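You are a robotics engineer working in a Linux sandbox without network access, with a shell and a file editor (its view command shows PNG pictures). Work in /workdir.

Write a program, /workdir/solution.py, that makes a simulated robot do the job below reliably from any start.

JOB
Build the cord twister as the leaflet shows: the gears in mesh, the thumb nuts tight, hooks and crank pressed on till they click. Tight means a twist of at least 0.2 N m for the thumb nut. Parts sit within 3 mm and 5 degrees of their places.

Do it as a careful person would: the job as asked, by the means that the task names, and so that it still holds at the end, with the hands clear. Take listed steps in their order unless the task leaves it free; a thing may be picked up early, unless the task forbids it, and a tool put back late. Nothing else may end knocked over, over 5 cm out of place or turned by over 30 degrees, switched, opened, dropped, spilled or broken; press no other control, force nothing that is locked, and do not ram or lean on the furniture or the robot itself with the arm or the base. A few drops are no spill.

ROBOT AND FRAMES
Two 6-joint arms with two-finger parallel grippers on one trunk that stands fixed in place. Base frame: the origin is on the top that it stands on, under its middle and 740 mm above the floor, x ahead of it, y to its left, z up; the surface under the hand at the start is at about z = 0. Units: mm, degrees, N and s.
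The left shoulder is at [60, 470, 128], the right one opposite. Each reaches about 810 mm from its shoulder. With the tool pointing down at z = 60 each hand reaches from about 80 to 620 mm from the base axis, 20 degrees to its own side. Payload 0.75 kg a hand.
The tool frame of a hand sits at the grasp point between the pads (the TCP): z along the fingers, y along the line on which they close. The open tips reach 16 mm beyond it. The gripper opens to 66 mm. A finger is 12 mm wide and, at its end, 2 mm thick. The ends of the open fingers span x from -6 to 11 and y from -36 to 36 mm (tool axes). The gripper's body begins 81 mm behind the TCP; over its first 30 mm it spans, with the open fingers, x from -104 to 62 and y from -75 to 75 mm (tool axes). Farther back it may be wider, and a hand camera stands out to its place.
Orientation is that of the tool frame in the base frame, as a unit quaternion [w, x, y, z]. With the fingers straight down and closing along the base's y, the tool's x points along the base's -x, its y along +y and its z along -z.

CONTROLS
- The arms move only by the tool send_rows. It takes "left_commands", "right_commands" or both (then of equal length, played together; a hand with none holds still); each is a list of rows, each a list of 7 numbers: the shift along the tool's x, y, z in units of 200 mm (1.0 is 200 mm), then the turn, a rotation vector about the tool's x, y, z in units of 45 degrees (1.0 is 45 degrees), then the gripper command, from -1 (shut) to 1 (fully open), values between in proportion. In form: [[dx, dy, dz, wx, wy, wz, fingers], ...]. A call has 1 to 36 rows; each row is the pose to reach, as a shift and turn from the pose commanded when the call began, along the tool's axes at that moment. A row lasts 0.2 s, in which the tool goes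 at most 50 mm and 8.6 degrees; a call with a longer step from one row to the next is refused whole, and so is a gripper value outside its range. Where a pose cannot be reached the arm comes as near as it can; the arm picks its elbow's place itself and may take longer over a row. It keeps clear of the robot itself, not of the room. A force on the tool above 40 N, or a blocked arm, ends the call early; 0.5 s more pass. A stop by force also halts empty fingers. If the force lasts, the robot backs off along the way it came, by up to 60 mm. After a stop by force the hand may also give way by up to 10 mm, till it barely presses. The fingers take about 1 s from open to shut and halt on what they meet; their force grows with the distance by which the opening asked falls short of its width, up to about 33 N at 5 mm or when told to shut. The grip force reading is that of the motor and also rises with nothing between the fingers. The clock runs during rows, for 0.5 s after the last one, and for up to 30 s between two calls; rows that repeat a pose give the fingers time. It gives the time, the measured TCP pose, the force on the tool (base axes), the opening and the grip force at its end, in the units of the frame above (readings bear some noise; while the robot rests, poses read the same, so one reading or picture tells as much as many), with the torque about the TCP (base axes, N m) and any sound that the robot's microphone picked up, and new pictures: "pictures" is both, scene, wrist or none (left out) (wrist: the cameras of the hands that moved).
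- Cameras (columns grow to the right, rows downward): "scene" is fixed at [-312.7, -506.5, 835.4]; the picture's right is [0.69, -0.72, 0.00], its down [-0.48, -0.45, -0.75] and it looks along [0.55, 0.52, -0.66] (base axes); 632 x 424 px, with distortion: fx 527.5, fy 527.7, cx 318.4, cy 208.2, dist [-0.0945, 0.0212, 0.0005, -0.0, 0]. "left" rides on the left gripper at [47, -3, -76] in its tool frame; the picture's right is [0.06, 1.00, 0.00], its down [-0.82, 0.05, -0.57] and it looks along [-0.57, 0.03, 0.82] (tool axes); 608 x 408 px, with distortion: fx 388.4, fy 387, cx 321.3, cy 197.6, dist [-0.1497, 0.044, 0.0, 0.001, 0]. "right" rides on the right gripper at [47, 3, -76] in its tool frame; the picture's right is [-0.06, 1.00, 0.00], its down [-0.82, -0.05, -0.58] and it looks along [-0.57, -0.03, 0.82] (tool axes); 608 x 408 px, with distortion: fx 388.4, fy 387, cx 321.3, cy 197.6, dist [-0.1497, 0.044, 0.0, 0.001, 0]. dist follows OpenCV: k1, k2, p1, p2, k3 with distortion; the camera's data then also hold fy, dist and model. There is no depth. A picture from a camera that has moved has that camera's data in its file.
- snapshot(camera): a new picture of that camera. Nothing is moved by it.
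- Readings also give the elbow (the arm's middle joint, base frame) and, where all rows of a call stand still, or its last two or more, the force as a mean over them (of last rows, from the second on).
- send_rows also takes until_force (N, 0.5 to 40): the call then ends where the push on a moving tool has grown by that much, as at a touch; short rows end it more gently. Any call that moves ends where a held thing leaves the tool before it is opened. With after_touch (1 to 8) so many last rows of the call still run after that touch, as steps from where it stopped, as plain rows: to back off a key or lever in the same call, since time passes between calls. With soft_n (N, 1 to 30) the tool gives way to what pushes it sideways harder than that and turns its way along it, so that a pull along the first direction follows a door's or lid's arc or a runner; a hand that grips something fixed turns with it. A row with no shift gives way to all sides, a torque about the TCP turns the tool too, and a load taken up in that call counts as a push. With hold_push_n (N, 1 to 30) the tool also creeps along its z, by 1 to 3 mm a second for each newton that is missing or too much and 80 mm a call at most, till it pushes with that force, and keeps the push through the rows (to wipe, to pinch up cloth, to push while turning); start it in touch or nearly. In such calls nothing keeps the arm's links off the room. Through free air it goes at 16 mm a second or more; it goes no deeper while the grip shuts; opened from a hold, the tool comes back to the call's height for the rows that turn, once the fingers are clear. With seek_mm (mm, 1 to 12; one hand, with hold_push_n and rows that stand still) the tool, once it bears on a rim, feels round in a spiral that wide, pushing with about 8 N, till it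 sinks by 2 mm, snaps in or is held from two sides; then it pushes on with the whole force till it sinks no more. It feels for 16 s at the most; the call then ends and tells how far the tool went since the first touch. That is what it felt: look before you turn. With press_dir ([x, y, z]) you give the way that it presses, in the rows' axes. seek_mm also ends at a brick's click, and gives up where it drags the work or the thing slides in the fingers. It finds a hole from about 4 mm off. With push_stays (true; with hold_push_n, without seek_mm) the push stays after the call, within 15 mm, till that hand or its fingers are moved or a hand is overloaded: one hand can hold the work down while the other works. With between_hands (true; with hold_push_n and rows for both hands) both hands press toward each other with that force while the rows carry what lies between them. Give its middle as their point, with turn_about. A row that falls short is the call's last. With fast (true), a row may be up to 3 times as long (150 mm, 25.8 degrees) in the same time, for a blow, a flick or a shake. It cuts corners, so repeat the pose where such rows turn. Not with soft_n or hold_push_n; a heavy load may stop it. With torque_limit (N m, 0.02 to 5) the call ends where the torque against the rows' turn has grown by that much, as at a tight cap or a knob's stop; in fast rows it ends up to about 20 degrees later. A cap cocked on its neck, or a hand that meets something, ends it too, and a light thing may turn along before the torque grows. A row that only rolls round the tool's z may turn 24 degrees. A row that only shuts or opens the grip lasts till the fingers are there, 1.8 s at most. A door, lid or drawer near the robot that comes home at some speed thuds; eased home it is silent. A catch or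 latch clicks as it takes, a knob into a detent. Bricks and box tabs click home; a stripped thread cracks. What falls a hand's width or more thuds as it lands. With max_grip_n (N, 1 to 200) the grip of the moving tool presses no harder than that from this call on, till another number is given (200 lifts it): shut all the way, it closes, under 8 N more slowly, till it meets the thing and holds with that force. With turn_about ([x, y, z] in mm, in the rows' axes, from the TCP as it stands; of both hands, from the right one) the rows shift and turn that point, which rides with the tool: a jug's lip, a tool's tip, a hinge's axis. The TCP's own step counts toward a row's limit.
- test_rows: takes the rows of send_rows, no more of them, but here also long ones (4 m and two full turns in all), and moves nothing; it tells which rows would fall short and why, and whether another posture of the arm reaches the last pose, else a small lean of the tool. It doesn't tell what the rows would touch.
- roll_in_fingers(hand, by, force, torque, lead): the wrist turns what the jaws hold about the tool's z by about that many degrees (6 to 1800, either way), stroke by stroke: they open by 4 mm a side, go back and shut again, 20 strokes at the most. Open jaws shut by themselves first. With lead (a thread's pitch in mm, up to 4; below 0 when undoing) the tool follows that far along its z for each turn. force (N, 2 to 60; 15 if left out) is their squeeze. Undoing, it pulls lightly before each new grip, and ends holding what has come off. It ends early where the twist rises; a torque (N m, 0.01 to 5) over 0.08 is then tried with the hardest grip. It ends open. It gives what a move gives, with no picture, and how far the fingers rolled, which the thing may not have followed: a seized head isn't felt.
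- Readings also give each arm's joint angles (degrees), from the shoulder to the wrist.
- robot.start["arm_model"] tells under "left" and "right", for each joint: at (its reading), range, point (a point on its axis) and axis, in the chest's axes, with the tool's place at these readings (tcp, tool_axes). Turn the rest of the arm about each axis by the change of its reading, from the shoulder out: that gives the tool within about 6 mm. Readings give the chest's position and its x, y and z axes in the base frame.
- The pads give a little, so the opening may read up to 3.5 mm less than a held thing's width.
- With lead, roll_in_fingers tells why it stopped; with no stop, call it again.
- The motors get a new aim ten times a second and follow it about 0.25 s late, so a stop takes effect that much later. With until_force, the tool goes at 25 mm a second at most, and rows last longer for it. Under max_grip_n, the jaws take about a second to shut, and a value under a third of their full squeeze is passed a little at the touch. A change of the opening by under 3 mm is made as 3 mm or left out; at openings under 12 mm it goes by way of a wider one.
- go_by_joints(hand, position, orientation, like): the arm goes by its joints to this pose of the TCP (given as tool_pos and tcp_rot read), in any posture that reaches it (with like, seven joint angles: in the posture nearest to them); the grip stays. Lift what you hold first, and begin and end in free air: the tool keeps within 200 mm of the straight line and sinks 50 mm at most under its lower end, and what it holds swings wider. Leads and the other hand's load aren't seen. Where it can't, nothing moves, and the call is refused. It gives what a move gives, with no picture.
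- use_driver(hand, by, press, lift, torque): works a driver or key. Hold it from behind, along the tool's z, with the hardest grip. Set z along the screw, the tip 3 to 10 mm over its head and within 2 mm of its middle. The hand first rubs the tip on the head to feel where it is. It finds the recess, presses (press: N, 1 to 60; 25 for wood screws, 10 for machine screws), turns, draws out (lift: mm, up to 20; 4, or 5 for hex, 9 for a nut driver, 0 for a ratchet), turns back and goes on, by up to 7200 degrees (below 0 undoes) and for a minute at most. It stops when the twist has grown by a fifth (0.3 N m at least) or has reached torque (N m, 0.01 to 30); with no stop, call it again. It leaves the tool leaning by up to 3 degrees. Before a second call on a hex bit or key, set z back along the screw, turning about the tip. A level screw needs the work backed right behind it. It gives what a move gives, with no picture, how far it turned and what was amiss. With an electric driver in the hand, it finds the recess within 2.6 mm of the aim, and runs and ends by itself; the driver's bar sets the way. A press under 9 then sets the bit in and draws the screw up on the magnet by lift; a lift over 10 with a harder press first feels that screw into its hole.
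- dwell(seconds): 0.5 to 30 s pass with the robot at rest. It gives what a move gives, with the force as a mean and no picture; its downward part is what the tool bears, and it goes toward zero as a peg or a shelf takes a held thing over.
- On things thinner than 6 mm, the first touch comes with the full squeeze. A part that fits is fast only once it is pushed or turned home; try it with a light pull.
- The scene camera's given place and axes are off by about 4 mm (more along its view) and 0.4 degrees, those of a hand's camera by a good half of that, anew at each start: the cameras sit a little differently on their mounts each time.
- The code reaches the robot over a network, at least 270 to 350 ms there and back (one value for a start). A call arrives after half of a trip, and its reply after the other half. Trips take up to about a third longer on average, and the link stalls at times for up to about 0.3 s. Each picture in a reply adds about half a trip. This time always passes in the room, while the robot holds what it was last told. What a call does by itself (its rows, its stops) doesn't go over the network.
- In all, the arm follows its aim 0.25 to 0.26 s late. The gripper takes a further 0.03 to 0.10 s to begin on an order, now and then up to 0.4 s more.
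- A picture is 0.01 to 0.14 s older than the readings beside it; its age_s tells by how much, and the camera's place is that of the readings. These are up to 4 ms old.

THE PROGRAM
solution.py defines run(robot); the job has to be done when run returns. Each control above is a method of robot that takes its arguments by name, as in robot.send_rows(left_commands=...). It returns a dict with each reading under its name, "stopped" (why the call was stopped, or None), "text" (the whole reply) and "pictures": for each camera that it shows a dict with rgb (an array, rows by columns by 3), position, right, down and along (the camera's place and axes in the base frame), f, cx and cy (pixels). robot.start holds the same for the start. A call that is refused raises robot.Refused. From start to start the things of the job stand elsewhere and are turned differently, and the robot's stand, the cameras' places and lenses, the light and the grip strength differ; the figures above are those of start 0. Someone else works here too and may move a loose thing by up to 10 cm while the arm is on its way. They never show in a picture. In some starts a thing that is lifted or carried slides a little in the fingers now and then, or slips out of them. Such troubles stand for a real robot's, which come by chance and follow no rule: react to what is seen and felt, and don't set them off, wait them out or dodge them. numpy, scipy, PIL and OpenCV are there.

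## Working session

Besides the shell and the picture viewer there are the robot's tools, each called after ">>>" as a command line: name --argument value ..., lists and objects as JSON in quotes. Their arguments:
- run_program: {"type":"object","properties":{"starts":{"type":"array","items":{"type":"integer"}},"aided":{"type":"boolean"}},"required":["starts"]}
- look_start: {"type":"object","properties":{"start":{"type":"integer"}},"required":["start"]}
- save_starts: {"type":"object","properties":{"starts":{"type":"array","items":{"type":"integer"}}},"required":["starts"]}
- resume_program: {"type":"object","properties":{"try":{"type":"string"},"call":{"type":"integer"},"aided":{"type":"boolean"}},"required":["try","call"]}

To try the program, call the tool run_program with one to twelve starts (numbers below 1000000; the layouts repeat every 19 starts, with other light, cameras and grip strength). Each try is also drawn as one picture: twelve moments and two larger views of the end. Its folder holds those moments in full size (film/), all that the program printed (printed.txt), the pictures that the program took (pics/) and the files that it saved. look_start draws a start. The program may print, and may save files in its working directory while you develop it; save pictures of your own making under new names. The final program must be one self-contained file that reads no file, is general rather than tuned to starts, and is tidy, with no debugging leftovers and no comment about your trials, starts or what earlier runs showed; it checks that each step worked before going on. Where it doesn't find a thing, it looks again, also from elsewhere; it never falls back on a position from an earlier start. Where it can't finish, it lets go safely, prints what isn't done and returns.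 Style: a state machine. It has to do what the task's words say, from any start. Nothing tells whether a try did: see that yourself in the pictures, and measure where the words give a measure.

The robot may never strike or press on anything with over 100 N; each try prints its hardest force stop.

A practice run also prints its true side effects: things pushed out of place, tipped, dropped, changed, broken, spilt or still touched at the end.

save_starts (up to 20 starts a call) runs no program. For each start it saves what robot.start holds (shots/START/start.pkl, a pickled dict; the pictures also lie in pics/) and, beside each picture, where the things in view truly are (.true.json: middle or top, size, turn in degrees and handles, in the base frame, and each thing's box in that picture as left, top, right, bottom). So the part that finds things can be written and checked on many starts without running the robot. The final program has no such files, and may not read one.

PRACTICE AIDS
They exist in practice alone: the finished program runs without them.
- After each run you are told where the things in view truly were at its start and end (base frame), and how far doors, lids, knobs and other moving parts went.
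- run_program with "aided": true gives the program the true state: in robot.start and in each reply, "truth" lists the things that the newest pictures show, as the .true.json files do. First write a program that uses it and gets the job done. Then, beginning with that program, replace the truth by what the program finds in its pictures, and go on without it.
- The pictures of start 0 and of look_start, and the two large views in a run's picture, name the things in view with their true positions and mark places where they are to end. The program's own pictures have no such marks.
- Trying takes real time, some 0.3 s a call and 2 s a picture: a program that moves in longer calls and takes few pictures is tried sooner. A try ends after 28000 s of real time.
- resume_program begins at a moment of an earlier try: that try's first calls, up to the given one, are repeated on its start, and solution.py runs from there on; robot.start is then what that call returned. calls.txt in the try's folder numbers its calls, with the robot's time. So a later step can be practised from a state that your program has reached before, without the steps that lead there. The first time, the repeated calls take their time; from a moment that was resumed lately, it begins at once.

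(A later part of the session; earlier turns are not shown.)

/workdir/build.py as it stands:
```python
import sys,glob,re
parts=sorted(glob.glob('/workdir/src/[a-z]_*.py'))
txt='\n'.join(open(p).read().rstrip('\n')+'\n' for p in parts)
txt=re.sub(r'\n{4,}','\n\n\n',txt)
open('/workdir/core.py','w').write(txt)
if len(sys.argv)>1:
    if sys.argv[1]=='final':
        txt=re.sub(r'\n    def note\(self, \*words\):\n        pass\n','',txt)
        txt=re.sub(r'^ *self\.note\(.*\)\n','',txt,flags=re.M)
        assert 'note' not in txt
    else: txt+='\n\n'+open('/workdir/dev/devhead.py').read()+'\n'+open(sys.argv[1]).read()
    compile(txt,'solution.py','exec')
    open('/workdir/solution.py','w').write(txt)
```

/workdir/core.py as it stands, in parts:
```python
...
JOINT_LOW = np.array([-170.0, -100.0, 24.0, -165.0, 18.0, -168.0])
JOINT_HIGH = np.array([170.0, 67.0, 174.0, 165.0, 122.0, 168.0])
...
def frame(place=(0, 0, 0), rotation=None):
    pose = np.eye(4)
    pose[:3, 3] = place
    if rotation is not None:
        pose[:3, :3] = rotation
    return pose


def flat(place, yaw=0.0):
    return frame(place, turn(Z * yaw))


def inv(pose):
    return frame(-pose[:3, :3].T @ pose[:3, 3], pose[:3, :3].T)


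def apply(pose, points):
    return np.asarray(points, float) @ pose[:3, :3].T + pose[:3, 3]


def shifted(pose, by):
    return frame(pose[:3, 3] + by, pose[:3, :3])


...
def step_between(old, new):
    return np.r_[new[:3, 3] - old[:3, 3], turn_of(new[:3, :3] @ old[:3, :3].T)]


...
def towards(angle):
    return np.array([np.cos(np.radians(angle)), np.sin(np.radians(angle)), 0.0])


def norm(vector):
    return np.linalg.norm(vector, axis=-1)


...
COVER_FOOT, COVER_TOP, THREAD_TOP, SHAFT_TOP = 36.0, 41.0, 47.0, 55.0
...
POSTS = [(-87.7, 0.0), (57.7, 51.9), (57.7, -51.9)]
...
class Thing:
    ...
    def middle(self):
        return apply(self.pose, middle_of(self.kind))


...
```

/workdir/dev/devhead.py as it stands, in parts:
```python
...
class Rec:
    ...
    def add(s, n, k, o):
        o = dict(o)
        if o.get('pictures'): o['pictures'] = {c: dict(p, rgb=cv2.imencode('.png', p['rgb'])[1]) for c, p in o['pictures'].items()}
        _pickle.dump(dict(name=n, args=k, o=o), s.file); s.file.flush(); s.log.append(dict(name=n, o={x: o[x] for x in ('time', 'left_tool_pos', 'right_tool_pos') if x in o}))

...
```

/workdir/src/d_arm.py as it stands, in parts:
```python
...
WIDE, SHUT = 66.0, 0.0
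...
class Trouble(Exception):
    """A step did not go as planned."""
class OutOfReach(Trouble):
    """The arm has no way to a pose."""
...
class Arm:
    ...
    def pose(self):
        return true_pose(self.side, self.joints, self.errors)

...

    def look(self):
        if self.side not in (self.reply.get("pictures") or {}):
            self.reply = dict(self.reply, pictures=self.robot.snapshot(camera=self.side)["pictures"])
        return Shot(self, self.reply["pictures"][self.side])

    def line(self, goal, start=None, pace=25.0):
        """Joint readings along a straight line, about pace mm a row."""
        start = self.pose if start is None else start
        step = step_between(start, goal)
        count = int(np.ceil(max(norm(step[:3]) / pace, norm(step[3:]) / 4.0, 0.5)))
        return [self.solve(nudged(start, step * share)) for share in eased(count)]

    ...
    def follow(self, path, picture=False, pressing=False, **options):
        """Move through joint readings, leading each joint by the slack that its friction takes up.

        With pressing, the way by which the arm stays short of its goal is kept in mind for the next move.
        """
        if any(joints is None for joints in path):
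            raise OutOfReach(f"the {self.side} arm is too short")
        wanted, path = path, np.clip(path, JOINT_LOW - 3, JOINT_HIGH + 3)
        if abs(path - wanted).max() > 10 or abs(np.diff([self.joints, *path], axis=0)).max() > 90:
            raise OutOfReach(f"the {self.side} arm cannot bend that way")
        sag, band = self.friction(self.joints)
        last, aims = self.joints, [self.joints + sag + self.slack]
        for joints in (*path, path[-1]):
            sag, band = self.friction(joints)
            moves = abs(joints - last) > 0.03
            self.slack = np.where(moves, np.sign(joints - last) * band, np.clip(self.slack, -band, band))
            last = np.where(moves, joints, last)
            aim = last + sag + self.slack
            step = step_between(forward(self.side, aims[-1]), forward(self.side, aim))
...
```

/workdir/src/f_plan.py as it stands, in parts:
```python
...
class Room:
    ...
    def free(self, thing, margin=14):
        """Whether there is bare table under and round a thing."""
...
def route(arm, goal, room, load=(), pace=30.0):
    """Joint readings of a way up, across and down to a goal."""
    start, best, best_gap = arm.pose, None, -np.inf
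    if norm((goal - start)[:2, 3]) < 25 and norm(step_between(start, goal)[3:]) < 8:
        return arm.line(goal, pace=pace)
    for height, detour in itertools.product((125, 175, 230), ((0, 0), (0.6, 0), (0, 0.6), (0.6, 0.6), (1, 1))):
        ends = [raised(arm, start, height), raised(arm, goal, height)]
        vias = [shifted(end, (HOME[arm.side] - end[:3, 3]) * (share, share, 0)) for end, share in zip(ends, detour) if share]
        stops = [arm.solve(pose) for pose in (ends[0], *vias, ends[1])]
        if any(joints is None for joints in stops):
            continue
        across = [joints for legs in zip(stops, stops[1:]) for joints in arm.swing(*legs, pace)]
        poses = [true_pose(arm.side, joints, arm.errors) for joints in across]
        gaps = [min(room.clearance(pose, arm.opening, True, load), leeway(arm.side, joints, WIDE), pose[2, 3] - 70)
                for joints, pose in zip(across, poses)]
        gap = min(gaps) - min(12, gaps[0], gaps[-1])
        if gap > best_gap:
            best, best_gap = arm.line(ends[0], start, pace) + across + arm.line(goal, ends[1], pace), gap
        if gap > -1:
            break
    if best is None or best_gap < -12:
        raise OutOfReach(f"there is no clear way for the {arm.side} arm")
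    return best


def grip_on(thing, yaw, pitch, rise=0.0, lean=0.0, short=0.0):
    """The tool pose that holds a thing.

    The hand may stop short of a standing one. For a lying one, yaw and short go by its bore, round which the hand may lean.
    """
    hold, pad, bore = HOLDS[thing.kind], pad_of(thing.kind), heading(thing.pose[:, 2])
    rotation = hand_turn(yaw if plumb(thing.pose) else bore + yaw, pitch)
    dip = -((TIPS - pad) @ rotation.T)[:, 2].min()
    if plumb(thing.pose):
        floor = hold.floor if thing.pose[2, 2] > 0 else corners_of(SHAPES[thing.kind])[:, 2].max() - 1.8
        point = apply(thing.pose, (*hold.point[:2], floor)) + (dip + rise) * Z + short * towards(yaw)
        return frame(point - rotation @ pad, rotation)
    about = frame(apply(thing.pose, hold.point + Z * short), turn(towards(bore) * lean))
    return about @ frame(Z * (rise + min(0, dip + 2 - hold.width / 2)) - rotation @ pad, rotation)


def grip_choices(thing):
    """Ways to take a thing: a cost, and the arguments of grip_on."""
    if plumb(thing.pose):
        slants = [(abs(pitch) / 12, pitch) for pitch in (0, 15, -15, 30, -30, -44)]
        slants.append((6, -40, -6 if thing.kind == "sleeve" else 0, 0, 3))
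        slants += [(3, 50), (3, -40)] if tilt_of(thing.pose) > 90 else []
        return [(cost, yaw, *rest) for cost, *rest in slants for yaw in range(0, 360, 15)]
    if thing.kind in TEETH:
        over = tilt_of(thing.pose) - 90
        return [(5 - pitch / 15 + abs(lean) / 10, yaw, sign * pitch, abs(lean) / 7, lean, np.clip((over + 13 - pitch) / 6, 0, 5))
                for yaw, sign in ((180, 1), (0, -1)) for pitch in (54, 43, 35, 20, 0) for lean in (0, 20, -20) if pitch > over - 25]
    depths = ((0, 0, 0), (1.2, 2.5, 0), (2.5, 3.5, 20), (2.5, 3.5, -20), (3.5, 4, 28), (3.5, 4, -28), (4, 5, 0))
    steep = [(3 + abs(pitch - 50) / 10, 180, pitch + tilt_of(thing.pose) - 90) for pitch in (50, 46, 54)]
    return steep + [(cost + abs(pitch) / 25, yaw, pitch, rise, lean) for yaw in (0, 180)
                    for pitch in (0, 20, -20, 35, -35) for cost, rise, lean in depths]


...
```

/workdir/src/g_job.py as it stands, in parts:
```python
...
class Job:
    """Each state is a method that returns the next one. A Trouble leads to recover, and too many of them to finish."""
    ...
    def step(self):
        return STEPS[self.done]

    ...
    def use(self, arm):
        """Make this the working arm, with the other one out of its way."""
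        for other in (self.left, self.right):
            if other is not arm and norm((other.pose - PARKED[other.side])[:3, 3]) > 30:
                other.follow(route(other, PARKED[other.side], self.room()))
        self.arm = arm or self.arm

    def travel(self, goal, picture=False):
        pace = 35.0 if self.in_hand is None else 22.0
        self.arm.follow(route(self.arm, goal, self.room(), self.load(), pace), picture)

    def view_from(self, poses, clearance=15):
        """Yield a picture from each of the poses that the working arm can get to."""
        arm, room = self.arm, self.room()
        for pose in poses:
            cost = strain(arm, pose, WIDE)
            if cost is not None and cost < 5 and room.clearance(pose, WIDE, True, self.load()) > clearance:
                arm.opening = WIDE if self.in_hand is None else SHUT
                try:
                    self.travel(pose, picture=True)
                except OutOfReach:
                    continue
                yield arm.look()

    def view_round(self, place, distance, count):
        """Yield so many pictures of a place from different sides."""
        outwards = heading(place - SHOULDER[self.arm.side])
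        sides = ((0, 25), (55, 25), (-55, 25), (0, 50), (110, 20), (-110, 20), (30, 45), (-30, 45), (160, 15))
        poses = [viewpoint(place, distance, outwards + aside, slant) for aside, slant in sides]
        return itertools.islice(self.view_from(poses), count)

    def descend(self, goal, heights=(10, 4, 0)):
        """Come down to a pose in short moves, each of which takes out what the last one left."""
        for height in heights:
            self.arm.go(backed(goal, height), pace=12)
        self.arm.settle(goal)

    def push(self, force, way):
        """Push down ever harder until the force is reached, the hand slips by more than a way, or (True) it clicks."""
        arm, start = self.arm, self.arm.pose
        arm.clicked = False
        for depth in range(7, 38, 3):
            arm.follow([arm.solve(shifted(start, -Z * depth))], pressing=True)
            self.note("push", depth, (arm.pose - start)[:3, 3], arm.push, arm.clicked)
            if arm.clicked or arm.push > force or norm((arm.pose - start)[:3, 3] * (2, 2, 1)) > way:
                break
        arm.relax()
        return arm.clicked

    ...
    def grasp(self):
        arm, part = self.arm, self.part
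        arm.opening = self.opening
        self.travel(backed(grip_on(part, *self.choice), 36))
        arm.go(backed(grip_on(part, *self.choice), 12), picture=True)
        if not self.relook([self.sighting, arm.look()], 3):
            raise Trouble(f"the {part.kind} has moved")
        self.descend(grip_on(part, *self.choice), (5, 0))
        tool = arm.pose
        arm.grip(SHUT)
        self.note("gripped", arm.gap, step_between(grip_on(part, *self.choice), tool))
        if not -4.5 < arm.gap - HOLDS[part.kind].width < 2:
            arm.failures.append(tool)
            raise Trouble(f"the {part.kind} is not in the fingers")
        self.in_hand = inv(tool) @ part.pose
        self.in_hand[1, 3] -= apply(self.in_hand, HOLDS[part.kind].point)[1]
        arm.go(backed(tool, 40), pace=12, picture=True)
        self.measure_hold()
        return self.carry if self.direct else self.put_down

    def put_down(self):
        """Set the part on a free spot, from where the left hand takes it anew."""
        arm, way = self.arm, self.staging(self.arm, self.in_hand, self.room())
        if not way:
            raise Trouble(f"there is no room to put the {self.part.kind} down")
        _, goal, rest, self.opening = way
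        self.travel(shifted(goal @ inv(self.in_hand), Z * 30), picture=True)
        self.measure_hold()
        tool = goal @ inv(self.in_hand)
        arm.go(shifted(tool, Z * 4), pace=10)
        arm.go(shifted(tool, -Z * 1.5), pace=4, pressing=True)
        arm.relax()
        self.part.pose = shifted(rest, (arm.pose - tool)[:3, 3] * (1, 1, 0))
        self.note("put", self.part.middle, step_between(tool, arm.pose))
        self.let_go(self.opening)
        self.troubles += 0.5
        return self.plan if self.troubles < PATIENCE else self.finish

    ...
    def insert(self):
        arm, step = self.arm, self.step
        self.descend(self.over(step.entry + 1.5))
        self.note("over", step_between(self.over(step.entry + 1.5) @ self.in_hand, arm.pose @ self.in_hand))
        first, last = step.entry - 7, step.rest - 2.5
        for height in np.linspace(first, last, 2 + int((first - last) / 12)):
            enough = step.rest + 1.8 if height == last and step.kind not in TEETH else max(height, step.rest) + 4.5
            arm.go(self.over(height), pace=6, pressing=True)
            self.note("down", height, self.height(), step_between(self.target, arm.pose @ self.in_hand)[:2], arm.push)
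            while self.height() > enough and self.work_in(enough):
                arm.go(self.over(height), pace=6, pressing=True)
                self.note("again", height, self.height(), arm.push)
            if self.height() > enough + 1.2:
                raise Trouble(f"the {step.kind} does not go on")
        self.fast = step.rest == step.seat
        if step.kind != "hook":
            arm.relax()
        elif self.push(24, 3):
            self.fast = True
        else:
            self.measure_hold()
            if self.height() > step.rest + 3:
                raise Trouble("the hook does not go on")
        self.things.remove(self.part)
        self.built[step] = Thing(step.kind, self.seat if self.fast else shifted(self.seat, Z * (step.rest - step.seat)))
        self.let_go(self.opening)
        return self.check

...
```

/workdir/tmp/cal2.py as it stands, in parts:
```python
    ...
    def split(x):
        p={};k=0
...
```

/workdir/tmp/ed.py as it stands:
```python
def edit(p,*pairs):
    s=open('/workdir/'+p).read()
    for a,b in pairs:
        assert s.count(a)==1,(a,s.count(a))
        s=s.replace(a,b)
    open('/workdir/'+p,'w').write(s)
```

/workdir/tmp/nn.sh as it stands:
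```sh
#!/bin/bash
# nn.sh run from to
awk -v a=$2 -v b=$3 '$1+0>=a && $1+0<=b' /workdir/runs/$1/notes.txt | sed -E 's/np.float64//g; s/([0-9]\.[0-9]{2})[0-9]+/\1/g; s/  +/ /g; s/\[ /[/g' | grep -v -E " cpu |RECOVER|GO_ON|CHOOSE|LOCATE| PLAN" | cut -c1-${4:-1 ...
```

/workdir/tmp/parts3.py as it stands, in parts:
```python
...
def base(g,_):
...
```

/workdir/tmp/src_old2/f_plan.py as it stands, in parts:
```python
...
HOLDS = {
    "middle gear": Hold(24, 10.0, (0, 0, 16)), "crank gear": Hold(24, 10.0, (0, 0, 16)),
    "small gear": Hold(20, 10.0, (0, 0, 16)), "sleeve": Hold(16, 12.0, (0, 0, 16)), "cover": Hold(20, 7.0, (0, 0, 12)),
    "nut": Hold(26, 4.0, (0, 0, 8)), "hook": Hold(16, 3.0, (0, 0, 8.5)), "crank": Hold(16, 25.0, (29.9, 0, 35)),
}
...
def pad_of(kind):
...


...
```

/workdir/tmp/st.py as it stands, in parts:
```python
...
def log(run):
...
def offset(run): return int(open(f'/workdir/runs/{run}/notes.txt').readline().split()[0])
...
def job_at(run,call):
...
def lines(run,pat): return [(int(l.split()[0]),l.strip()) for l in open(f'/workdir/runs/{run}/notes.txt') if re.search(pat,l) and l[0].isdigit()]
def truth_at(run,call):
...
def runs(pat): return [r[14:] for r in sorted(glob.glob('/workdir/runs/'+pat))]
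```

```bash
cd /workdir && cp -r src tmp/src_old5 && cat > tmp/e1.py <<'E'
from ed import edit
edit('src/d_arm.py',
('''    def look(self):
''','''    def can_follow(self, path):
        """Whether the joints can go through these readings, or nearly."""
        return (all(joints is not None for joints in path) and abs(path - np.clip(path, JOINT_LOW, JOINT_HIGH)).max() < 13
                and abs(np.diff([self.joints, *path], axis=0)).max() < 90)

    def look(self):
'''),
('''        if any(joints is None for joints in path):
            raise OutOfReach(f"the {self.side} arm is too short")
        wanted, path = path, np.clip(path, JOINT_LOW - 3, JOINT_HIGH + 3)
        if abs(path - wanted).max() > 10 or abs(np.diff([self.joints, *path], axis=0)).max() > 90:
            raise OutOfReach(f"the {self.side} arm cannot bend that way")
        sag, band''','''        if not self.can_follow(path):
            raise OutOfReach(f"the {self.side} arm cannot go that way")
        path = np.clip(path, JOINT_LOW - 3, JOINT_HIGH + 3)
        sag, band'''))
edit('src/f_plan.py',
('''        across = [joints for legs''','''        stops[1:-1] = [np.clip(joints, JOINT_LOW, JOINT_HIGH) for joints in stops[1:-1]]
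        across = [joints for legs'''),
('''        if gap > best_gap:
            best, best_gap = arm.line(ends[0], start, pace) + across + arm.line(goal, ends[1], pace), gap
        if gap > -1:
            break
''','''        path = arm.line(ends[0], start, pace) + across + arm.line(goal, ends[1], pace)
        if gap > best_gap and arm.can_follow(path):
            best, best_gap = path, gap
        if best_gap > -1:
            break
'''),
('''def grip_on(thing, yaw, pitch, rise=0.0, lean=0.0, short=0.0):
    """The tool pose that holds a thing.

    The hand may stop short of a standing one. For a lying one, yaw and short go by its bore, round which the hand may lean.
    """''','''def grip_on(thing, yaw, pitch, rise=0.0, lean=0.0, short=0.0, aside=0.0):
    """The tool pose that holds a thing.

    The hand may stop short of a standing one. For a lying one, yaw and short go by its bore, round which the hand
    may lean, and aside goes by its x.
    """'''),
("hold.point + Z * short)","np.add(hold.point, (aside, 0, short)))"),
('''    return steep + [(cost + abs(pitch) / 25, yaw, pitch, rise, lean) for yaw in (0, 180)
                    for pitch in (0, 20, -20, 35, -35) for cost, rise, lean in depths]
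''','''    holds = [(0, 0, 0), (5, -27, -29.9)] if thing.kind == "crank" else [(0, 0, 0)]
    return steep + [(cost + extra + abs(pitch) / 25, yaw, pitch, rise, lean, short, aside) for extra, short, aside in holds
                    for yaw in (0, 180) for pitch in (0, 20, -20, 35, -35) for cost, rise, lean in depths]
'''))
edit('src/g_job.py',
('''        self.descend(grip_on(part, *self.choice), (5, 0))
        tool = arm.pose
        arm.grip(SHUT)
        self.note("gripped", arm.gap, step_between(grip_on(part, *self.choice), tool))
''','''        goal = grip_on(part, *self.choice)
        self.descend(goal, (5, 0))
        tool = arm.pose
        arm.grip(SHUT)
        self.note("gripped", arm.gap, step_between(goal, tool))
'''),
("apply(self.in_hand, HOLDS[part.kind].point)[1]","apply(inv(tool) @ goal, pad_of(part.kind))[1]"),
('''        self.travel(shifted(goal @ inv(self.in_hand), Z * 30), picture=True)
        self.measure_hold()
        tool = goal @ inv(self.in_hand)
''','''        self.travel(shifted(goal @ inv(self.in_hand), Z * 30), picture=True)
        self.measure_hold()
        tool = goal @ inv(self.in_hand)
        if norm(step_between(arm.pose, tool)[3:]) > 7:
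            raise Trouble(f"the {self.part.kind} has turned in the fingers")
'''),
('''        arm, start = self.arm, self.arm.pose
        arm.clicked = False
''','''        arm, start = self.arm, self.arm.pose
'''),
('''        arm, step = self.arm, self.step
        self.descend(self.over''','''        arm, step = self.arm, self.step
        arm.clicked = False
        self.descend(self.over'''),
("self.fast = step.rest == step.seat\n","self.fast = step.rest == step.seat or (step.kind == \"crank\" and arm.clicked)\n"),
('''        arm.opening = WIDE
        self.travel(shifted(self.base @ thing''','''        arm.opening, arm.clicked = WIDE, False
        self.travel(shifted(self.base @ thing'''))
E
PYTHONPATH=$PYTHONPATH:.:tmp python3 tmp/e1.py && python3 build.py
cat > tmp/kin.py <<'E'
"""kinematic dry run of the planning: kin.py <glob> <move probability> <seed> [part k of n]"""
from st import *
import sys
pm=float(sys.argv[2]);seed=int(sys.argv[3]);kk,nn=(int(sys.argv[4]),int(sys.argv[5])) if len(sys.argv)>4 else (0,1)
rng=np.random.default_rng(seed)
def follow(s,path,picture=False,pressing=False,**o):
    if not s.can_follow(path): raise OutOfReach('cannot go that way')
    s.joints=np.clip(path[-1],JOINT_LOW-3,JOINT_HIGH+3)
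def grip(s,opening,picture=False,**o):
    s.opening=opening;s.gap=opening if opening else HOLDS[s.job.part.kind].width-1 if s.job.part else 0
Arm.follow=follow;Arm.grip=grip;Arm.look=lambda s:1;Arm.settle=lambda *a,**k:None
class K(Job):
    def note(s,*w): pass
    def relook(s,shots,reach):
        s.part.pose=flat(s.part.middle+np.r_[rng.normal(0,1,2),0],rng.normal(0,1))@frame(-s.part.middle)@s.part.pose;return True
    def measure_hold(s): pass
    def measure_base(s,*a,**k): return s.base
    def push(s,*a): return True
    def check(s):
        s.use(s.left)
        if not list(s.view_round(s.base[:3,3]+Z*10,230,1)): raise Trouble('no view')
        return s.go_on
    def screw(s): s.built[s.step].pose[2,3]=COVER_TOP;s.fast=True;return s.check
    tighten=screw
    def seek(s): return s.plan
    def survey(s): return s.finish
    def choose(s):
        n=Job.choose(s)
        if s.part is not None and rng.random()<pm:
            room=s.room()
            for _ in range(30):
                d=towards(rng.uniform(0,360))*rng.uniform(30,100);m=s.part.middle*(1,1,0)
                low=min(0,9.5-s.part.middle[2]) if s.part.kind in('hook','crank') else 0
                t=Thing(s.part.kind,flat(m+d+Z*low,rng.uniform(-180,180))@frame(-m)@s.part.pose)
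                if room.free(t,8) and t.middle[0]>50: s.part.pose=t.pose;break
        return n
    def attempt(s,state):
        def inner():
            try: return state()
            except Exception as e:
                s.log.append((s.done,state.__name__,type(e).__name__,str(e)[:45],s.part and s.part.middle.round().astype(int).tolist(),s.arm.side[0]));raise
        inner.__name__=state.__name__
        s.puts+=state.__name__=='put_down'
        import io,contextlib
        with contextlib.redirect_stdout(io.StringIO()): return Job.attempt(s,inner)
for run in [r for p in sys.argv[1].split(',') for r in runs(p)][kk::nn]:
    L=lines(run,' things ')
    if not L or offset(run): continue
    t0=time.time();q=job_at(run,L[0][0]);j=K.__new__(K);j.__dict__.update(q.__dict__);j.log=[];j.puts=0;j.left.job=j.right.job=j
    state=j.choose
    while state: state=j.attempt(state)
    print(run,'L%d'%(int(run[9:])%19),'done',j.done,'puts',j.puts,'%.0fs'%(time.time()-t0),len(j.log),j.log[:2],j.log[-1:] if len(j.log)>2 else '',flush=True)
E
export PYTHONPATH=$PYTHONPATH:.:tmp OMP_NUM_THREADS=1; (python3 tmp/kin.py '038_*' 0 1 0 2 > tmp/k0.txt 2>&1 & python3 tmp/kin.py '038_*' 0 1 1 2 > tmp/k1.txt 2>&1; wait); cat tmp/k0.txt tmp/k1.txt
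```

```text
038_start76 L0 done 19 puts 3 14s 0 [] 
038_start80 L4 done 19 puts 3 27s 0 [] 
038_start84 L8 done 19 puts 3 20s 0 [] 
038_start87 L11 done 19 puts 2 14s 0 [] 
038_start90 L14 done 19 puts 4 26s 0 [] 
038_start93 L17 done 19 puts 4 32s 0 [] 
038_start79 L3 done 17 puts 2 13s 1 [(17, 'choose', 'Trouble', 'no hook is to be seen', None, 'l')] 
038_start82 L6 done 19 puts 4 33s 1 [(15, 'locate', 'Trouble', 'the hook cannot be looked at', [460, 46, 8], 'r')] 
038_start85 L9 done 19 puts 4 29s 0 [] 
038_start89 L13 done 19 puts 4 30s 0 [] 
038_start92 L16 done 19 puts 3 28s 0 [] 
038_start94 L18 done 19 puts 4 22s 0 [] 
```

```bash
cd /workdir && export PYTHONPATH=$PYTHONPATH:.:tmp OMP_NUM_THREADS=1; (timeout 570 python3 tmp/kin.py '035_*,034_*,038_*' 0.7 2 0 2 > tmp/k0.txt 2>&1 & timeout 570 python3 tmp/kin.py '035_*,034_*,038_*' 0.7 3 1 2 > tmp/k1.txt 2>&1; wait); cat tmp/k0.txt tmp/k1.txt | cut -c1-260
```

```text
035_start34 L15 done 19 puts 4 25s 0 [] 
035_start40 L2 done 19 puts 4 32s 0 [] 
035_start43 L5 done 19 puts 3 17s 0 [] 
035_start45 L7 done 19 puts 4 28s 0 [] 
035_start50 L12 done 0 puts 0 0s 1 [(0, 'choose', 'Trouble', 'no middle gear is to be seen', None, 'r')] 
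034_start23 L4 done 19 puts 3 23s 0 [] 
034_start28 L9 done 19 puts 4 30s 0 [] 
034_start32 L13 done 19 puts 4 24s 0 [] 
034_start34 L15 done 19 puts 4 27s 0 [] 
034_start37 L18 done 19 puts 2 15s 0 [] 
038_start76 L0 done 19 puts 5 25s 2 [(8, 'locate', 'Trouble', 'the cover cannot be looked at', [163, -184, 12], 'l'), (8, 'locate', 'Trouble', 'the cover cannot be looked at', [163, -184, 12], 'l')] 
038_start80 L4 done 19 puts 4 33s 0 [] 
038_start84 L8 done 19 puts 3 20s 0 [] 
038_start87 L11 done 19 puts 3 27s 0 [] 
038_start90 L14 done 19 puts 5 29s 0 [] 
038_start93 L17 done 19 puts 4 31s 0 [] 
035_start39 L1 done 19 puts 4 31s 0 [] 
035_start41 L3 done 19 puts 4 30s 2 [(8, 'locate', 'Trouble', 'the cover cannot be looked at', [207, -233, 12], 'l'), (8, 'locate', 'Trouble', 'the cover cannot be looked at', [207, -233, 12], 'l')] 
035_start44 L6 done 19 puts 4 28s 0 [] 
035_start48 L10 done 19 puts 4 21s 0 [] 
035_start55 L17 done 19 puts 4 29s 0 [] 
034_start27 L8 done 19 puts 2 14s 0 [] 
034_start30 L11 done 19 puts 4 31s 0 [] 
034_start33 L14 done 19 puts 3 19s 0 [] 
034_start35 L16 done 19 puts 4 32s 0 [] 
034_start38 L0 done 11 puts 0 2s 1 [(11, 'choose', 'Trouble', 'no nut is to be seen', None, 'l')] 
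038_start79 L3 done 17 puts 2 13s 1 [(17, 'choose', 'Trouble', 'no hook is to be seen', None, 'l')] 
038_start82 L6 done 19 puts 5 31s 2 [(8, 'locate', 'Trouble', 'the cover cannot be looked at', [116, -218, 12], 'l'), (8, 'locate', 'Trouble', 'the cover cannot be looked at', [116, -218, 12], 'l')] 
038_start85 L9 done 19 puts 4 31s 0 [] 
038_start89 L13 done 19 puts 3 28s 0 [] 
038_start92 L16 done 19 puts 3 28s 0 [] 
038_start94 L18 done 19 puts 3 17s 0 [] 
```

```bash
cd /workdir && a=$(grep -m1 "CHOOSE 13" runs/038_start79/notes.txt | cut -d' ' -f1); b=$(grep -m1 "CHOOSE 14" runs/038_start79/notes.txt | cut -d' ' -f1); bash tmp/nn.sh 038_start79 $a $b 140 | grep -v -E " nut 0| shut |REACH" | head -50; grep -h twists runs/038_start{76,80,82,85}/notes.txt | cut -c1-140
```

```text
541 base 0.85 n362 [-0.08 -0.6 -0.24 0.06 -0.08 0.08] n076
542 TIGHTEN 13 left t=1254
564 twists [0. 0.02 0. 0.04 0.06 0.05 0.04 0.04 0.08 0.09 0.01 0.03 0.07 0.07 0.05 0.01]
566 TROUBLE Trouble the nut is not tight yet 
566 CHECK 13 left t=1288
567 base 0.76 n347 [0.15 0.09 -0.34 0.01 -0.02 -0.22] n077
568 SCREW 13 left t=1303
574 stroke 1.65 41.25 -0.22 -2.2 stopped in row 2 (left hand): the torque grew by the amount asked; the commanded pose is now the measured o
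577 TIGHTEN 13 left t=1317
597 twists [0. 0.24 -0.09 -0.08 -0.01 0.06 0.19 0.26 0.09 -0.27 -0.22 -0.12 -0.11 -0.29 -0.13 -0.13]
599 TROUBLE Trouble the nut is not tight yet 
599 CHECK 13 left t=1350
600 base 0.75 n338 [0.12 -0.02 -0.55 -0.03 0.01 -0.07] n078
601 SCREW 13 left t=1365
608 stroke 1.80 41.25 -0.24 -2.1 stopped in row 3 (left hand): the torque grew by the amount asked; the commanded pose is now the measured o
611 TIGHTEN 13 left t=1382
634 twists [0. -0.01 0.01 0. 0.03 0.05 0.04 0.03 0.1 0.06 0.03 0.07 0.1 0.1 0.11 0.1 ]
636 TROUBLE Trouble the nut is not tight yet 
636 CHECK 13 left t=1417
637 base 0.77 n354 [-0.12 -0.41 -0.42 0.04 0.02 0.18] n079
638 SCREW 13 left t=1432
646 stroke 1.17 41.25 -0.09 -1.1 stopped in row 2 (left hand): the torque grew by the amount asked; the commanded pose is now the measured o
649 TIGHTEN 13 left t=1450
659 twists [0. 0.47]
661 CHECK 13 left t=1467
663 base 0.75 n351 [-0.21 0.24 -0.2 0.04 -0.02 0.06] n080
333  twists [0.   0.19 0.26 0.31 0.33 0.4 ]
448  twists [0.   0.08 0.1  0.07 0.11 0.07 0.11 0.08 0.16 0.09 0.18 0.06 0.12 0.08 0.04 0.1 ]
472  twists [ 0.    0.12 -0.06  0.09  0.27  0.41]
580  twists [ 0.   -0.04  0.05  0.25  0.32  0.45]
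599  twists [0.   0.15 0.05 0.01 0.22 0.32 0.37]
615  twists [0.   0.1  0.03 0.02 0.22 0.38]
633  twists [0.   0.07 0.03 0.03 0.33 0.47]
342  twists [0.   0.   0.07 0.17 0.36]
452  twists [ 0.    0.16  0.31  0.32  0.32  0.33  0.2   0.27  0.13  0.04  0.04  0.1   0.16  0.15  0.13 -0.19]
563  twists [0.   0.04 0.06 0.02 0.08 0.02 0.07 0.04 0.11 0.07 0.02 0.02 0.14 0.11 0.14 0.11]
590  twists [0.   0.03 0.09 0.18 0.24 0.35]
618  twists [0.   0.   0.1  0.21 0.28 0.33 0.31 0.31 0.28 0.16 0.03 0.14 0.14 0.21 0.22 0.13]
642  twists [ 0.   -0.01  0.03  0.16  0.24  0.28  0.27  0.22  0.22  0.11  0.   -0.01  0.09  0.2   0.16  0.19]
660  twists [0.   0.03 0.02 0.11 0.29 0.33 0.41]
320  twists [0.   0.22 0.28 0.35]
416  twists [0.   0.13 0.23 0.33 0.37]
520  twists [ 0.    0.33  0.34  0.33  0.27  0.28  0.19  0.14  0.05 -0.09  0.16  0.39]
532  twists [0.   0.04 0.15 0.35]
545  twists [0.   0.   0.27 0.42]
558  twists [0.   0.45]
305  twists [0.   0.1  0.24 0.35]
398  twists [ 0.   -0.06  0.1   0.28  0.42]
480  twists [ 0.   -0.16  0.11  0.33  0.34  0.43]
492  twists [ 0.   -0.1   0.22  0.38]
506  twists [ 0.   -0.03 -0.03  0.18  0.37]
522  twists [0.   0.02 0.04 0.02 0.24 0.38]
```

```bash
cd /workdir && cat > tmp/q3.py <<'E'
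from st import *
import sys
run=sys.argv[1];a,b=int(sys.argv[2]),int(sys.argv[3]);last=None
for c in range(a,b):
    o=log(run)[c]['o'];T=o.get('truth')
    if T and o.get('pictures'):
        L=T if isinstance(T,list) else T.get('things',T)
        s=sorted((round(t['middle'][0]),round(t['middle'][1]),t['middle'][2],[v for k,v in t.items() if 'turn' in k]) for t in L if 'nut' in str(t.get('name',t)) and t['middle'][2]>40)
        if s!=last: print(c,s)
        last=s
E
PYTHONPATH=$PYTHONPATH:.:tmp python3 tmp/q3.py 038_start79 400 690;  grep -E "twists|CHOOSE (9|1[0-5])" runs/038_start79/notes.txt | cut -c1-140
```

```text
246 CHOOSE 9 left cover t=598
334  twists [0.   0.34 0.4 ]
338 CHOOSE 10 left nut t=806
435  twists [0.   0.23 0.27 0.25 0.32 0.4 ]
439 CHOOSE 11 left nut t=1017
522  twists [0.   0.36]
526 CHOOSE 12 left nut t=1209
537  twists [0.   0.19 0.37]
541 CHOOSE 13 left  t=1245
564  twists [0.   0.02 0.   0.04 0.06 0.05 0.04 0.04 0.08 0.09 0.01 0.03 0.07 0.07 0.05 0.01]
597  twists [ 0.    0.24 -0.09 -0.08 -0.01  0.06  0.19  0.26  0.09 -0.27 -0.22 -0.12 -0.11 -0.29 -0.13 -0.13]
634  twists [ 0.   -0.01  0.01  0.    0.03  0.05  0.04  0.03  0.1   0.06  0.03  0.07  0.1   0.1   0.11  0.1 ]
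659  twists [0.   0.47]
663 CHOOSE 14 left  t=1476
671  twists [0.   0.36]
675 CHOOSE 15 left  t=1507Traceback (most recent call last):
  File "/workdir/tmp/q3.py", line 8, in <module>
    s=sorted((round(t['middle'][0]),round(t['middle'][1]),t['middle'][2],[v for k,v in t.items() if 'turn' in k]) for t in L if 'nut' in str(t.get('name',t)) and t['middle'][2]>40)
  File "/workdir/tmp/q3.py", line 8, in <genexpr>
    s=sorted((round(t['middle'][0]),round(t['middle'][1]),t['middle'][2],[v for k,v in t.items() if 'turn' in k]) for t in L if 'nut' in str(t.get('name',t)) and t['middle'][2]>40)
                                                                                                                                                                  ~^^^^^^^^^^
KeyError: 'middle'
```

```bash
cd /workdir && cat > tmp/q3.py <<'E'
from st import *
import sys
run=sys.argv[1];a,b=int(sys.argv[2]),int(sys.argv[3]);last=None
print([t for t in truth_at(run,a) if 'nut' in str(t)][:1])
for c in range(a,b):
    o=log(run)[c]['o'];T=o.get('truth')
    if T and o.get('pictures'):
        g=lambda t,w:[v for k,v in t.items() if w in k][0]
        s=sorted((round(g(t,'middle')[0]),round(g(t,'middle')[1]),g(t,'middle')[2],g(t,'turn')) for t in T if 'nut' in str(t) and g(t,'middle')[2]>40)
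        if s!=last: print(c,s)
        last=s
E
PYTHONPATH=$PYTHONPATH:.:tmp python3 tmp/q3.py 038_start79 420 690
```

```text
[{'name': 'thumb nut', 'centre': [264.0, 228.0, 48.0], 'size': [26.0, 26.0, 13.0], 'yaw': 136.0, 'tilt': 0, 'foot_top_z': [41.0, 54.0]}]Traceback (most recent call last):
  File "/workdir/tmp/q3.py", line 9, in <module>
    s=sorted((round(g(t,'middle')[0]),round(g(t,'middle')[1]),g(t,'middle')[2],g(t,'turn')) for t in T if 'nut' in str(t) and g(t,'middle')[2]>40)
  File "/workdir/tmp/q3.py", line 9, in <genexpr>
    s=sorted((round(g(t,'middle')[0]),round(g(t,'middle')[1]),g(t,'middle')[2],g(t,'turn')) for t in T if 'nut' in str(t) and g(t,'middle')[2]>40)
                                                                                                                              ~^^^^^^^^^^^^
  File "/workdir/tmp/q3.py", line 8, in <lambda>
    g=lambda t,w:[v for k,v in t.items() if w in k][0]
                 ~~~~~~~~~~~~~~~~~~~~~~~~~~~~~~~~~~^^^
IndexError: list index out of range
```

```bash
cd /workdir && sed -i "s/'middle'/'centre'/g; s/'turn'/'yaw'/; /^print/d" tmp/q3.py && PYTHONPATH=$PYTHONPATH:.:tmp python3 tmp/q3.py 038_start79 420 690;  bash tmp/nn.sh 038_start79 425 436 150;  bash tmp/nn.sh 038_start79 541 665 150 | grep -E "shut|nut 0"
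```

```text
424 [(264, 228, 48.0, 136.0), (329, 88, 48.0, 40.0)]
439 [(264, 228, 48.0, 136.0), (329, 88, 48.0, 28.0)]
446 [(124, 26, 48.0, -167.0), (264, 228, 48.0, 136.0), (329, 88, 48.0, 28.0)]
447 [(225, 76, 89.0, -161.0), (264, 228, 48.0, 136.0), (329, 88, 48.0, 28.0)]
456 [(226, 78, 54.0, -161.0), (264, 228, 48.0, 136.0), (329, 88, 48.0, 28.0)]
468 [(226, 78, 53.0, -122.0), (264, 228, 48.0, 136.0), (329, 88, 48.0, 28.0)]
476 [(226, 78, 52.0, -91.0), (264, 228, 48.0, 136.0), (329, 88, 48.0, 28.0)]
483 [(226, 78, 51.0, -61.0), (264, 228, 48.0, 136.0), (329, 88, 48.0, 28.0)]
490 [(226, 78, 50.0, -28.0), (264, 228, 48.0, 136.0), (329, 88, 48.0, 28.0)]
497 [(226, 78, 49.0, 9.0), (264, 228, 48.0, 136.0), (329, 88, 48.0, 28.0)]
503 [(226, 78, 48.0, 39.0), (264, 228, 48.0, 136.0), (329, 88, 48.0, 28.0)]
518 [(226, 78, 48.0, 170.0), (264, 228, 48.0, 136.0), (329, 88, 48.0, 28.0)]
526 [(226, 78, 48.0, 169.0), (264, 228, 48.0, 136.0), (329, 88, 48.0, 28.0)]
541 [(226, 78, 48.0, 169.0), (264, 228, 48.0, 135.0), (329, 88, 48.0, 28.0)]
567 [(226, 78, 48.0, 169.0), (264, 228, 48.0, 135.0), (329, 88, 48.0, -31.0)]
637 [(226, 78, 48.0, 170.0), (264, 228, 48.0, 135.0), (329, 88, 48.0, -87.0)]
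663 [(226, 78, 48.0, 170.0), (264, 228, 48.0, 136.0), (329, 88, 48.0, -88.0)]
675 [(226, 78, 48.0, 169.0), (264, 228, 48.0, 136.0), (329, 88, 48.0, -88.0)]
430 shut [-0.48 1.17 -2.69 0.33 0.03 -0.53] 23.4 0.05
435 twists [0. 0.23 0.27 0.25 0.32 0.4 ]
541 built nut 0.87 n86 [-0.67 0.35 0.14 0.21 -0.08 0.24] 
544 nut 0.90 [330.02 86.37 40.37] in tool [-1.75 0.51 41.68] 
549 shut [0.32 -0.18 -4.19 0.09 0.48 -0.1 ] 24.7 0.07
567 built nut 0.89 n68 [-0.06 0.16 -0.11 0.07 -0.03 -0.71] 
570 nut 0.91 [330.18 86.39 40.3 ] in tool [-0.59 0.03 40.95] 
573 shut [-0.4 0.76 -0.33 0.25 -0.07 0.06] 24.5 0.1
579 nut 0.92 [330.18 86.62 40.39] in tool [-4.13 0.84 43.72] 
582 shut [0.46 -1.41 0.7 0.06 -0.35 -0.12] 24.5 0.11
600 built nut 0.90 n69 [-0.05 0.17 -0.07 -0.04 0. -0.52] 
603 nut 0.94 [330.22 86.52 40.22] in tool [-0.24 -0.65 43.99] 
607 shut [0.22 -0.47 -3.17 0. -0.03 0.28] 24.5 0.08
613 nut 0.93 [330.04 86.54 40.38] in tool [0.17 0.33 42.23] 
619 shut [-0.07 0.36 -3.8 0.78 -0.31 -0.13] 24.7 0.08
637 built nut 0.87 n66 [-0.04 0.15 0.04 0.01 -0.06 -0.51] 
640 nut 0.90 [330.19 86.6 40.35] in tool [-0.79 1.16 44.03] 
645 shut [0.56 -0.9 -1.56 0.3 -0.39 -0.05] 23.2 0.06
651 nut 0.94 [330.23 86.38 40.43] in tool [1.36 1.07 41.74] 
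658 shut [0.32 -0.5 -3.83 0.65 -0.49 -0.36] 23.2 0.06
663 built nut 0.89 n67 [-0.05 0.18 0.26 -0.08 -0.09 0.23] 
```

```bash
cd /workdir && cat > tmp/q4.py <<'E'
from st import *
for run in runs('03[458]_*'):
    if offset(run): continue
    ch={int(l.split()[2]):c for c,l in lines(run,'CHOOSE|FINISH')}
    if 15 not in ch: continue
    T=truth_at(run,ch[15]);out=[]
    for k in range(3):
        sc=[c for c,l in lines(run,'REACH_NUT %d '%(9+k))][0]
        j=job_at(run,sc);P=apply(j.base,(*POSTS[k],0))[:2]
        y0=None;seq=[]
        for c in range(sc-2,ch[15]+1):
            o=log(run)[c]['o']
            for t in (o.get('truth') or []) if o.get('pictures') else []:
                if t['name']=='thumb nut' and norm(np.array(t['centre'][:2])-P)<12 and 40<t['centre'][2]<56: seq.append((c,t['yaw'],t['centre'][2]))
        y0=seq[0][1]
        tot=lambda y:(y0-y-2190+180)%360-180
        first=[y for c,y,z in seq if c<=ch[10+k]][-1]
        out.append('%5.0f %5.0f (z0 %.0f)'%(tot(first),tot(seq[-1][1]),seq[0][2]))
    print(run,' | '.join(out))
E
PYTHONPATH=$PYTHONPATH:.:tmp python3 tmp/q4.py
```

```text
034_start27    89    89 (z0 54) |    -3     1 (z0 54) |     1     4 (z0 54)
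034_start28    -4     2 (z0 54) |    -3     0 (z0 54) |    -3     0 (z0 54)
034_start30    -2     1 (z0 54) |     2     2 (z0 54) |    -3    -2 (z0 54)
034_start32    -3     0 (z0 54) |    -1    -1 (z0 54) |    -2    -1 (z0 54)
034_start35     1     2 (z0 54) |    -1    21 (z0 54) |    -3     2 (z0 54)
034_start37    -4    -2 (z0 54) |    -5    -3 (z0 54) |    -2    -2 (z0 54)
034_start38    -2    -1 (z0 54) |    -6    -4 (z0 54) |    -8    -4 (z0 54)
035_start34    -4    -1 (z0 54) |     0     2 (z0 54) |     1     2 (z0 54)
035_start39    -1     0 (z0 54) |    39    40 (z0 54) |     1     3 (z0 54)
035_start40    -5    -1 (z0 54) |    -3     0 (z0 54) |     1     3 (z0 54)
035_start43    -2    -2 (z0 54) |    43   175 (z0 54) |     1     5 (z0 54)
035_start44    -3    -2 (z0 54) |    29    29 (z0 54) |    -3     0 (z0 54)
035_start48    38    80 (z0 54) |    -1    41 (z0 54) |    86    83 (z0 54)
035_start50    -4    -2 (z0 54) |    49    49 (z0 54) |     2     2 (z0 54)
035_start55    -5    -4 (z0 54) |    -2     0 (z0 54) |    -5    -2 (z0 54)
038_start76     0     0 (z0 54) |    45    45 (z0 54) |     0     2 (z0 54)
038_start79    -4    -4 (z0 54) |    -2   114 (z0 54) |     0     0 (z0 54)
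038_start80    -4     0 (z0 54) |    -1     1 (z0 54) |    53    53 (z0 54)
038_start82    -9    -8 (z0 54) |     0     1 (z0 54) |     0     2 (z0 54)
038_start84     0     3 (z0 54) |    -3     0 (z0 54) |    -1     0 (z0 54)
038_start85    -4    -1 (z0 54) |    -4    -3 (z0 54) |     0     1 (z0 54)
038_start87    -6    -3 (z0 54) |    -2    -1 (z0 54) |     1     2 (z0 54)
038_start89     1     4 (z0 54) |     0     1 (z0 54) |    -1    -1 (z0 54)
038_start90    44    45 (z0 54) |    -2    -1 (z0 54) |     6     6 (z0 54)
038_start92   -12    -6 (z0 54) |     2     3 (z0 54) |     2     3 (z0 54)
038_start93    -7    -4 (z0 54) |     0   134 (z0 54) |     2     5 (z0 54)
038_start94    -4    -3 (z0 54) |    -4    -2 (z0 54) |    -1     0 (z0 54)
```

```bash
cd /workdir && cat > tmp/q5.py <<'E'
from st import *
run=sys.argv[1]
for c in range(int(sys.argv[2]),int(sys.argv[3])):
    e=log(run)[c];o=e['o']
    if 'left_tool_pos' not in o: continue
    T=[(t['yaw'],t['foot_top_z'][0]) for t in (o.get('truth') or []) if t['name']=='thumb nut' and norm(np.array(t['centre'][:2])-[float(x) for x in sys.argv[4:6]])<10] if o.get('pictures') else ''
    print(c,o['left_joint angles'][5 if len(o['left_joint angles'])==6 else 6],'z',o['left_tool_pos'][2],'gap',o['left_finger_gap'],o['left_grip_force'],'F',o['left_ft_force'],'M',o['left_torque'],T,(o.get('stopped') or '')[:10])
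E
PYTHONPATH=$PYTHONPATH:.:tmp python3 tmp/q5.py 038_start79 544 600 329 88
```

```text
544 165.1 z 83.6 gap 38.0 0.0 F [-0.3, 0.6, 1.4] M [0.02, 0.06, -0.07] [(28.0, 41.0)] 
545 165.4 z 69.6 gap 38.0 0.0 F [1.3, 0.3, 3.3] M [0.03, 0.09, -0.03]  
546 164.8 z 62.5 gap 38.0 0.1 F [0.9, -0.8, 2.7] M [0.13, -0.02, 0.06]  
547 165.4 z 58.3 gap 38.0 0.7 F [-3.8, 3.8, 1.5] M [-0.07, -0.03, -0.04]  
548 165.0 z 58.1 gap 38.0 0.1 F [-2.1, 2.6, 0.7] M [0.11, -0.02, 0.06]  
549 164.8 z 58.2 gap 24.7 33.3 F [-2.9, 1.5, 4.6] M [-0.05, -0.02, 0.03]  
550 160.9 z 58.2 gap 24.7 33.4 F [-3.4, 2.5, 1.5] M [0.04, -0.31, 0.09]  
551 157.0 z 58.2 gap 24.7 33.1 F [0.7, -2.3, 1.4] M [0.15, -0.08, 0.07]  
552 153.1 z 58.1 gap 24.7 32.7 F [-0.2, -2.7, 2.2] M [0.13, -0.16, 0.11]  
553 149.0 z 58.1 gap 24.7 32.9 F [-2.3, 0.6, 3.0] M [0.1, -0.25, 0.13]  
554 144.9 z 58.1 gap 24.7 32.9 F [2.6, -4.0, 2.4] M [0.13, -0.04, 0.12]  
555 141.1 z 58.1 gap 24.7 33.1 F [0.0, -1.1, 2.7] M [0.14, -0.14, 0.11]  
556 137.0 z 58.1 gap 24.7 33.0 F [-2.2, 1.0, 2.0] M [0.03, -0.14, 0.11]  
557 133.1 z 58.1 gap 24.7 32.8 F [0.4, -2.3, 3.7] M [0.07, -0.18, 0.15]  
558 128.9 z 58.1 gap 24.7 33.1 F [0.6, -1.7, 3.7] M [0.09, -0.16, 0.16]  
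559 124.8 z 58.0 gap 24.7 33.0 F [1.0, -2.3, 4.1] M [0.11, -0.17, 0.08]  
560 121.1 z 58.0 gap 24.7 33.1 F [0.7, -1.6, 3.5] M [0.16, 0.0, 0.1]  
561 116.9 z 58.0 gap 24.5 33.1 F [1.2, -2.4, 2.7] M [0.09, -0.08, 0.14]  
562 113.2 z 58.0 gap 24.5 33.1 F [1.0, -2.1, 1.9] M [0.12, 0.1, 0.14]  
563 109.0 z 58.0 gap 24.5 32.6 F [-1.3, 1.6, 0.6] M [-0.01, -0.02, 0.12]  
564 104.7 z 58.0 gap 24.5 32.7 F [0.2, -2.7, 0.9] M [0.12, 0.06, 0.08]  
565 104.6 z 58.3 gap 47.7 0.0 F [0.3, 0.5, 0.7] M [0.0, 0.1, 0.06]  
566 105.3 z 104.4 gap 47.7 0.2 F [0.7, -1.0, -4.0] M [-0.1, 0.04, -0.04]  
567 -2.6 z 138.4 gap 65.5 0.0 F [2.7, -5.7, 0.1] M [-0.03, -0.09, 0.07] [(-31.0, 41.0)] 
568 135.2 z 85.7 gap 37.6 0.1 F [0.6, -1.1, 1.7] M [0.02, 0.08, -0.06]  
569 135.2 z 85.2 gap 37.6 0.0 F [0.6, -0.9, 3.7] M [0.02, 0.1, -0.04]  
570 165.2 z 82.8 gap 37.6 0.0 F [-0.7, 0.4, 1.8] M [-0.04, 0.03, -0.1] [(-31.0, 41.0)] 
571 165.4 z 67.9 gap 37.6 0.1 F [0.8, -0.6, 2.4] M [-0.04, 0.05, -0.03]  
572 165.4 z 63.3 gap 37.6 0.0 F [0.7, 0.2, 1.9] M [0.06, 0.09, 0.06]  
573 165.7 z 61.9 gap 24.5 33.1 F [-1.3, 2.1, 1.1] M [-0.14, 0.11, -0.06]  
574 164.1 z 61.8 gap 24.7 33.1 F [-1.3, 1.5, -2.2] M [-0.07, -0.1, -0.22]  stopped in
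575 164.8 z 61.8 gap 47.7 0.2 F [3.0, -2.4, 0.7] M [0.03, 0.07, -0.03]  
576 164.9 z 104.0 gap 47.7 0.0 F [0.1, -0.1, -4.0] M [0.0, -0.05, -0.05]  
577 134.9 z 86.8 gap 37.6 0.1 F [-1.0, -1.3, 2.2] M [0.11, -0.01, 0.04]  
578 134.9 z 86.5 gap 37.6 0.0 F [0.3, -1.1, 2.4] M [0.12, 0.02, 0.03]  
579 164.2 z 85.7 gap 37.6 0.0 F [0.2, -0.6, 2.8] M [0.07, 0.02, -0.11] [(-31.0, 41.0)] 
580 164.7 z 67.2 gap 37.6 0.1 F [1.6, -0.6, 2.0] M [0.03, 0.1, 0.0]  
581 164.6 z 62.7 gap 37.6 0.0 F [-3.9, 8.0, 0.1] M [-0.04, 0.02, 0.07]  
582 164.6 z 63.0 gap 24.5 33.3 F [-0.7, 3.0, 2.1] M [-0.02, 0.12, 0.14]  
583 161.2 z 62.9 gap 24.5 33.6 F [-2.1, 2.9, 0.6] M [0.01, 0.0, 0.35]  
584 156.6 z 62.8 gap 24.5 32.4 F [-1.1, 1.3, 0.2] M [0.08, -0.04, 0.02]  
585 152.4 z 62.7 gap 23.8 33.2 F [-1.9, 4.3, 0.6] M [-0.09, -0.06, 0.03]  
586 148.6 z 62.7 gap 23.4 32.9 F [1.0, -3.4, 3.9] M [0.0, 0.23, 0.1]  
587 144.9 z 63.0 gap 23.0 33.7 F [-1.6, 2.0, 0.6] M [-0.18, 0.15, 0.17]  
588 140.6 z 62.7 gap 22.6 32.8 F [-0.2, -2.8, 1.7] M [0.08, -0.02, 0.3]  
589 137.4 z 63.0 gap 22.8 33.1 F [-0.6, -2.1, -0.5] M [-0.1, 0.16, 0.37]  
590 133.0 z 62.9 gap 22.2 32.5 F [-1.0, -0.7, -0.6] M [-0.04, 0.03, 0.2]  
591 128.0 z 62.8 gap 19.0 32.9 F [-0.7, -1.0, 1.1] M [-0.09, -0.21, -0.16]  
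592 124.2 z 63.0 gap 18.1 32.7 F [-0.8, -3.1, -0.4] M [-0.11, -0.15, -0.11]  
593 120.6 z 62.9 gap 17.3 32.8 F [0.4, -5.1, 3.3] M [-0.1, 0.02, -0.01]  
594 116.6 z 62.9 gap 16.5 32.8 F [0.3, -6.5, 2.7] M [0.02, 0.09, 0.0]  
595 112.1 z 62.9 gap 14.8 33.2 F [-0.7, -4.4, 2.8] M [-0.21, -0.08, -0.18]  
596 108.4 z 62.9 gap 12.5 33.2 F [-3.1, -3.0, 1.5] M [-0.08, -0.08, -0.02]  
597 104.3 z 62.8 gap 10.8 33.2 F [-2.5, -6.3, 4.5] M [0.06, -0.03, -0.02]  
598 104.2 z 62.8 gap 47.7 0.1 F [1.1, -0.3, 0.4] M [-0.02, 0.08, -0.03]  
599 104.5 z 106.9 gap 47.7 0.0 F [1.3, 0.0, -3.8] M [-0.03, -0.12, 0.02]  
```

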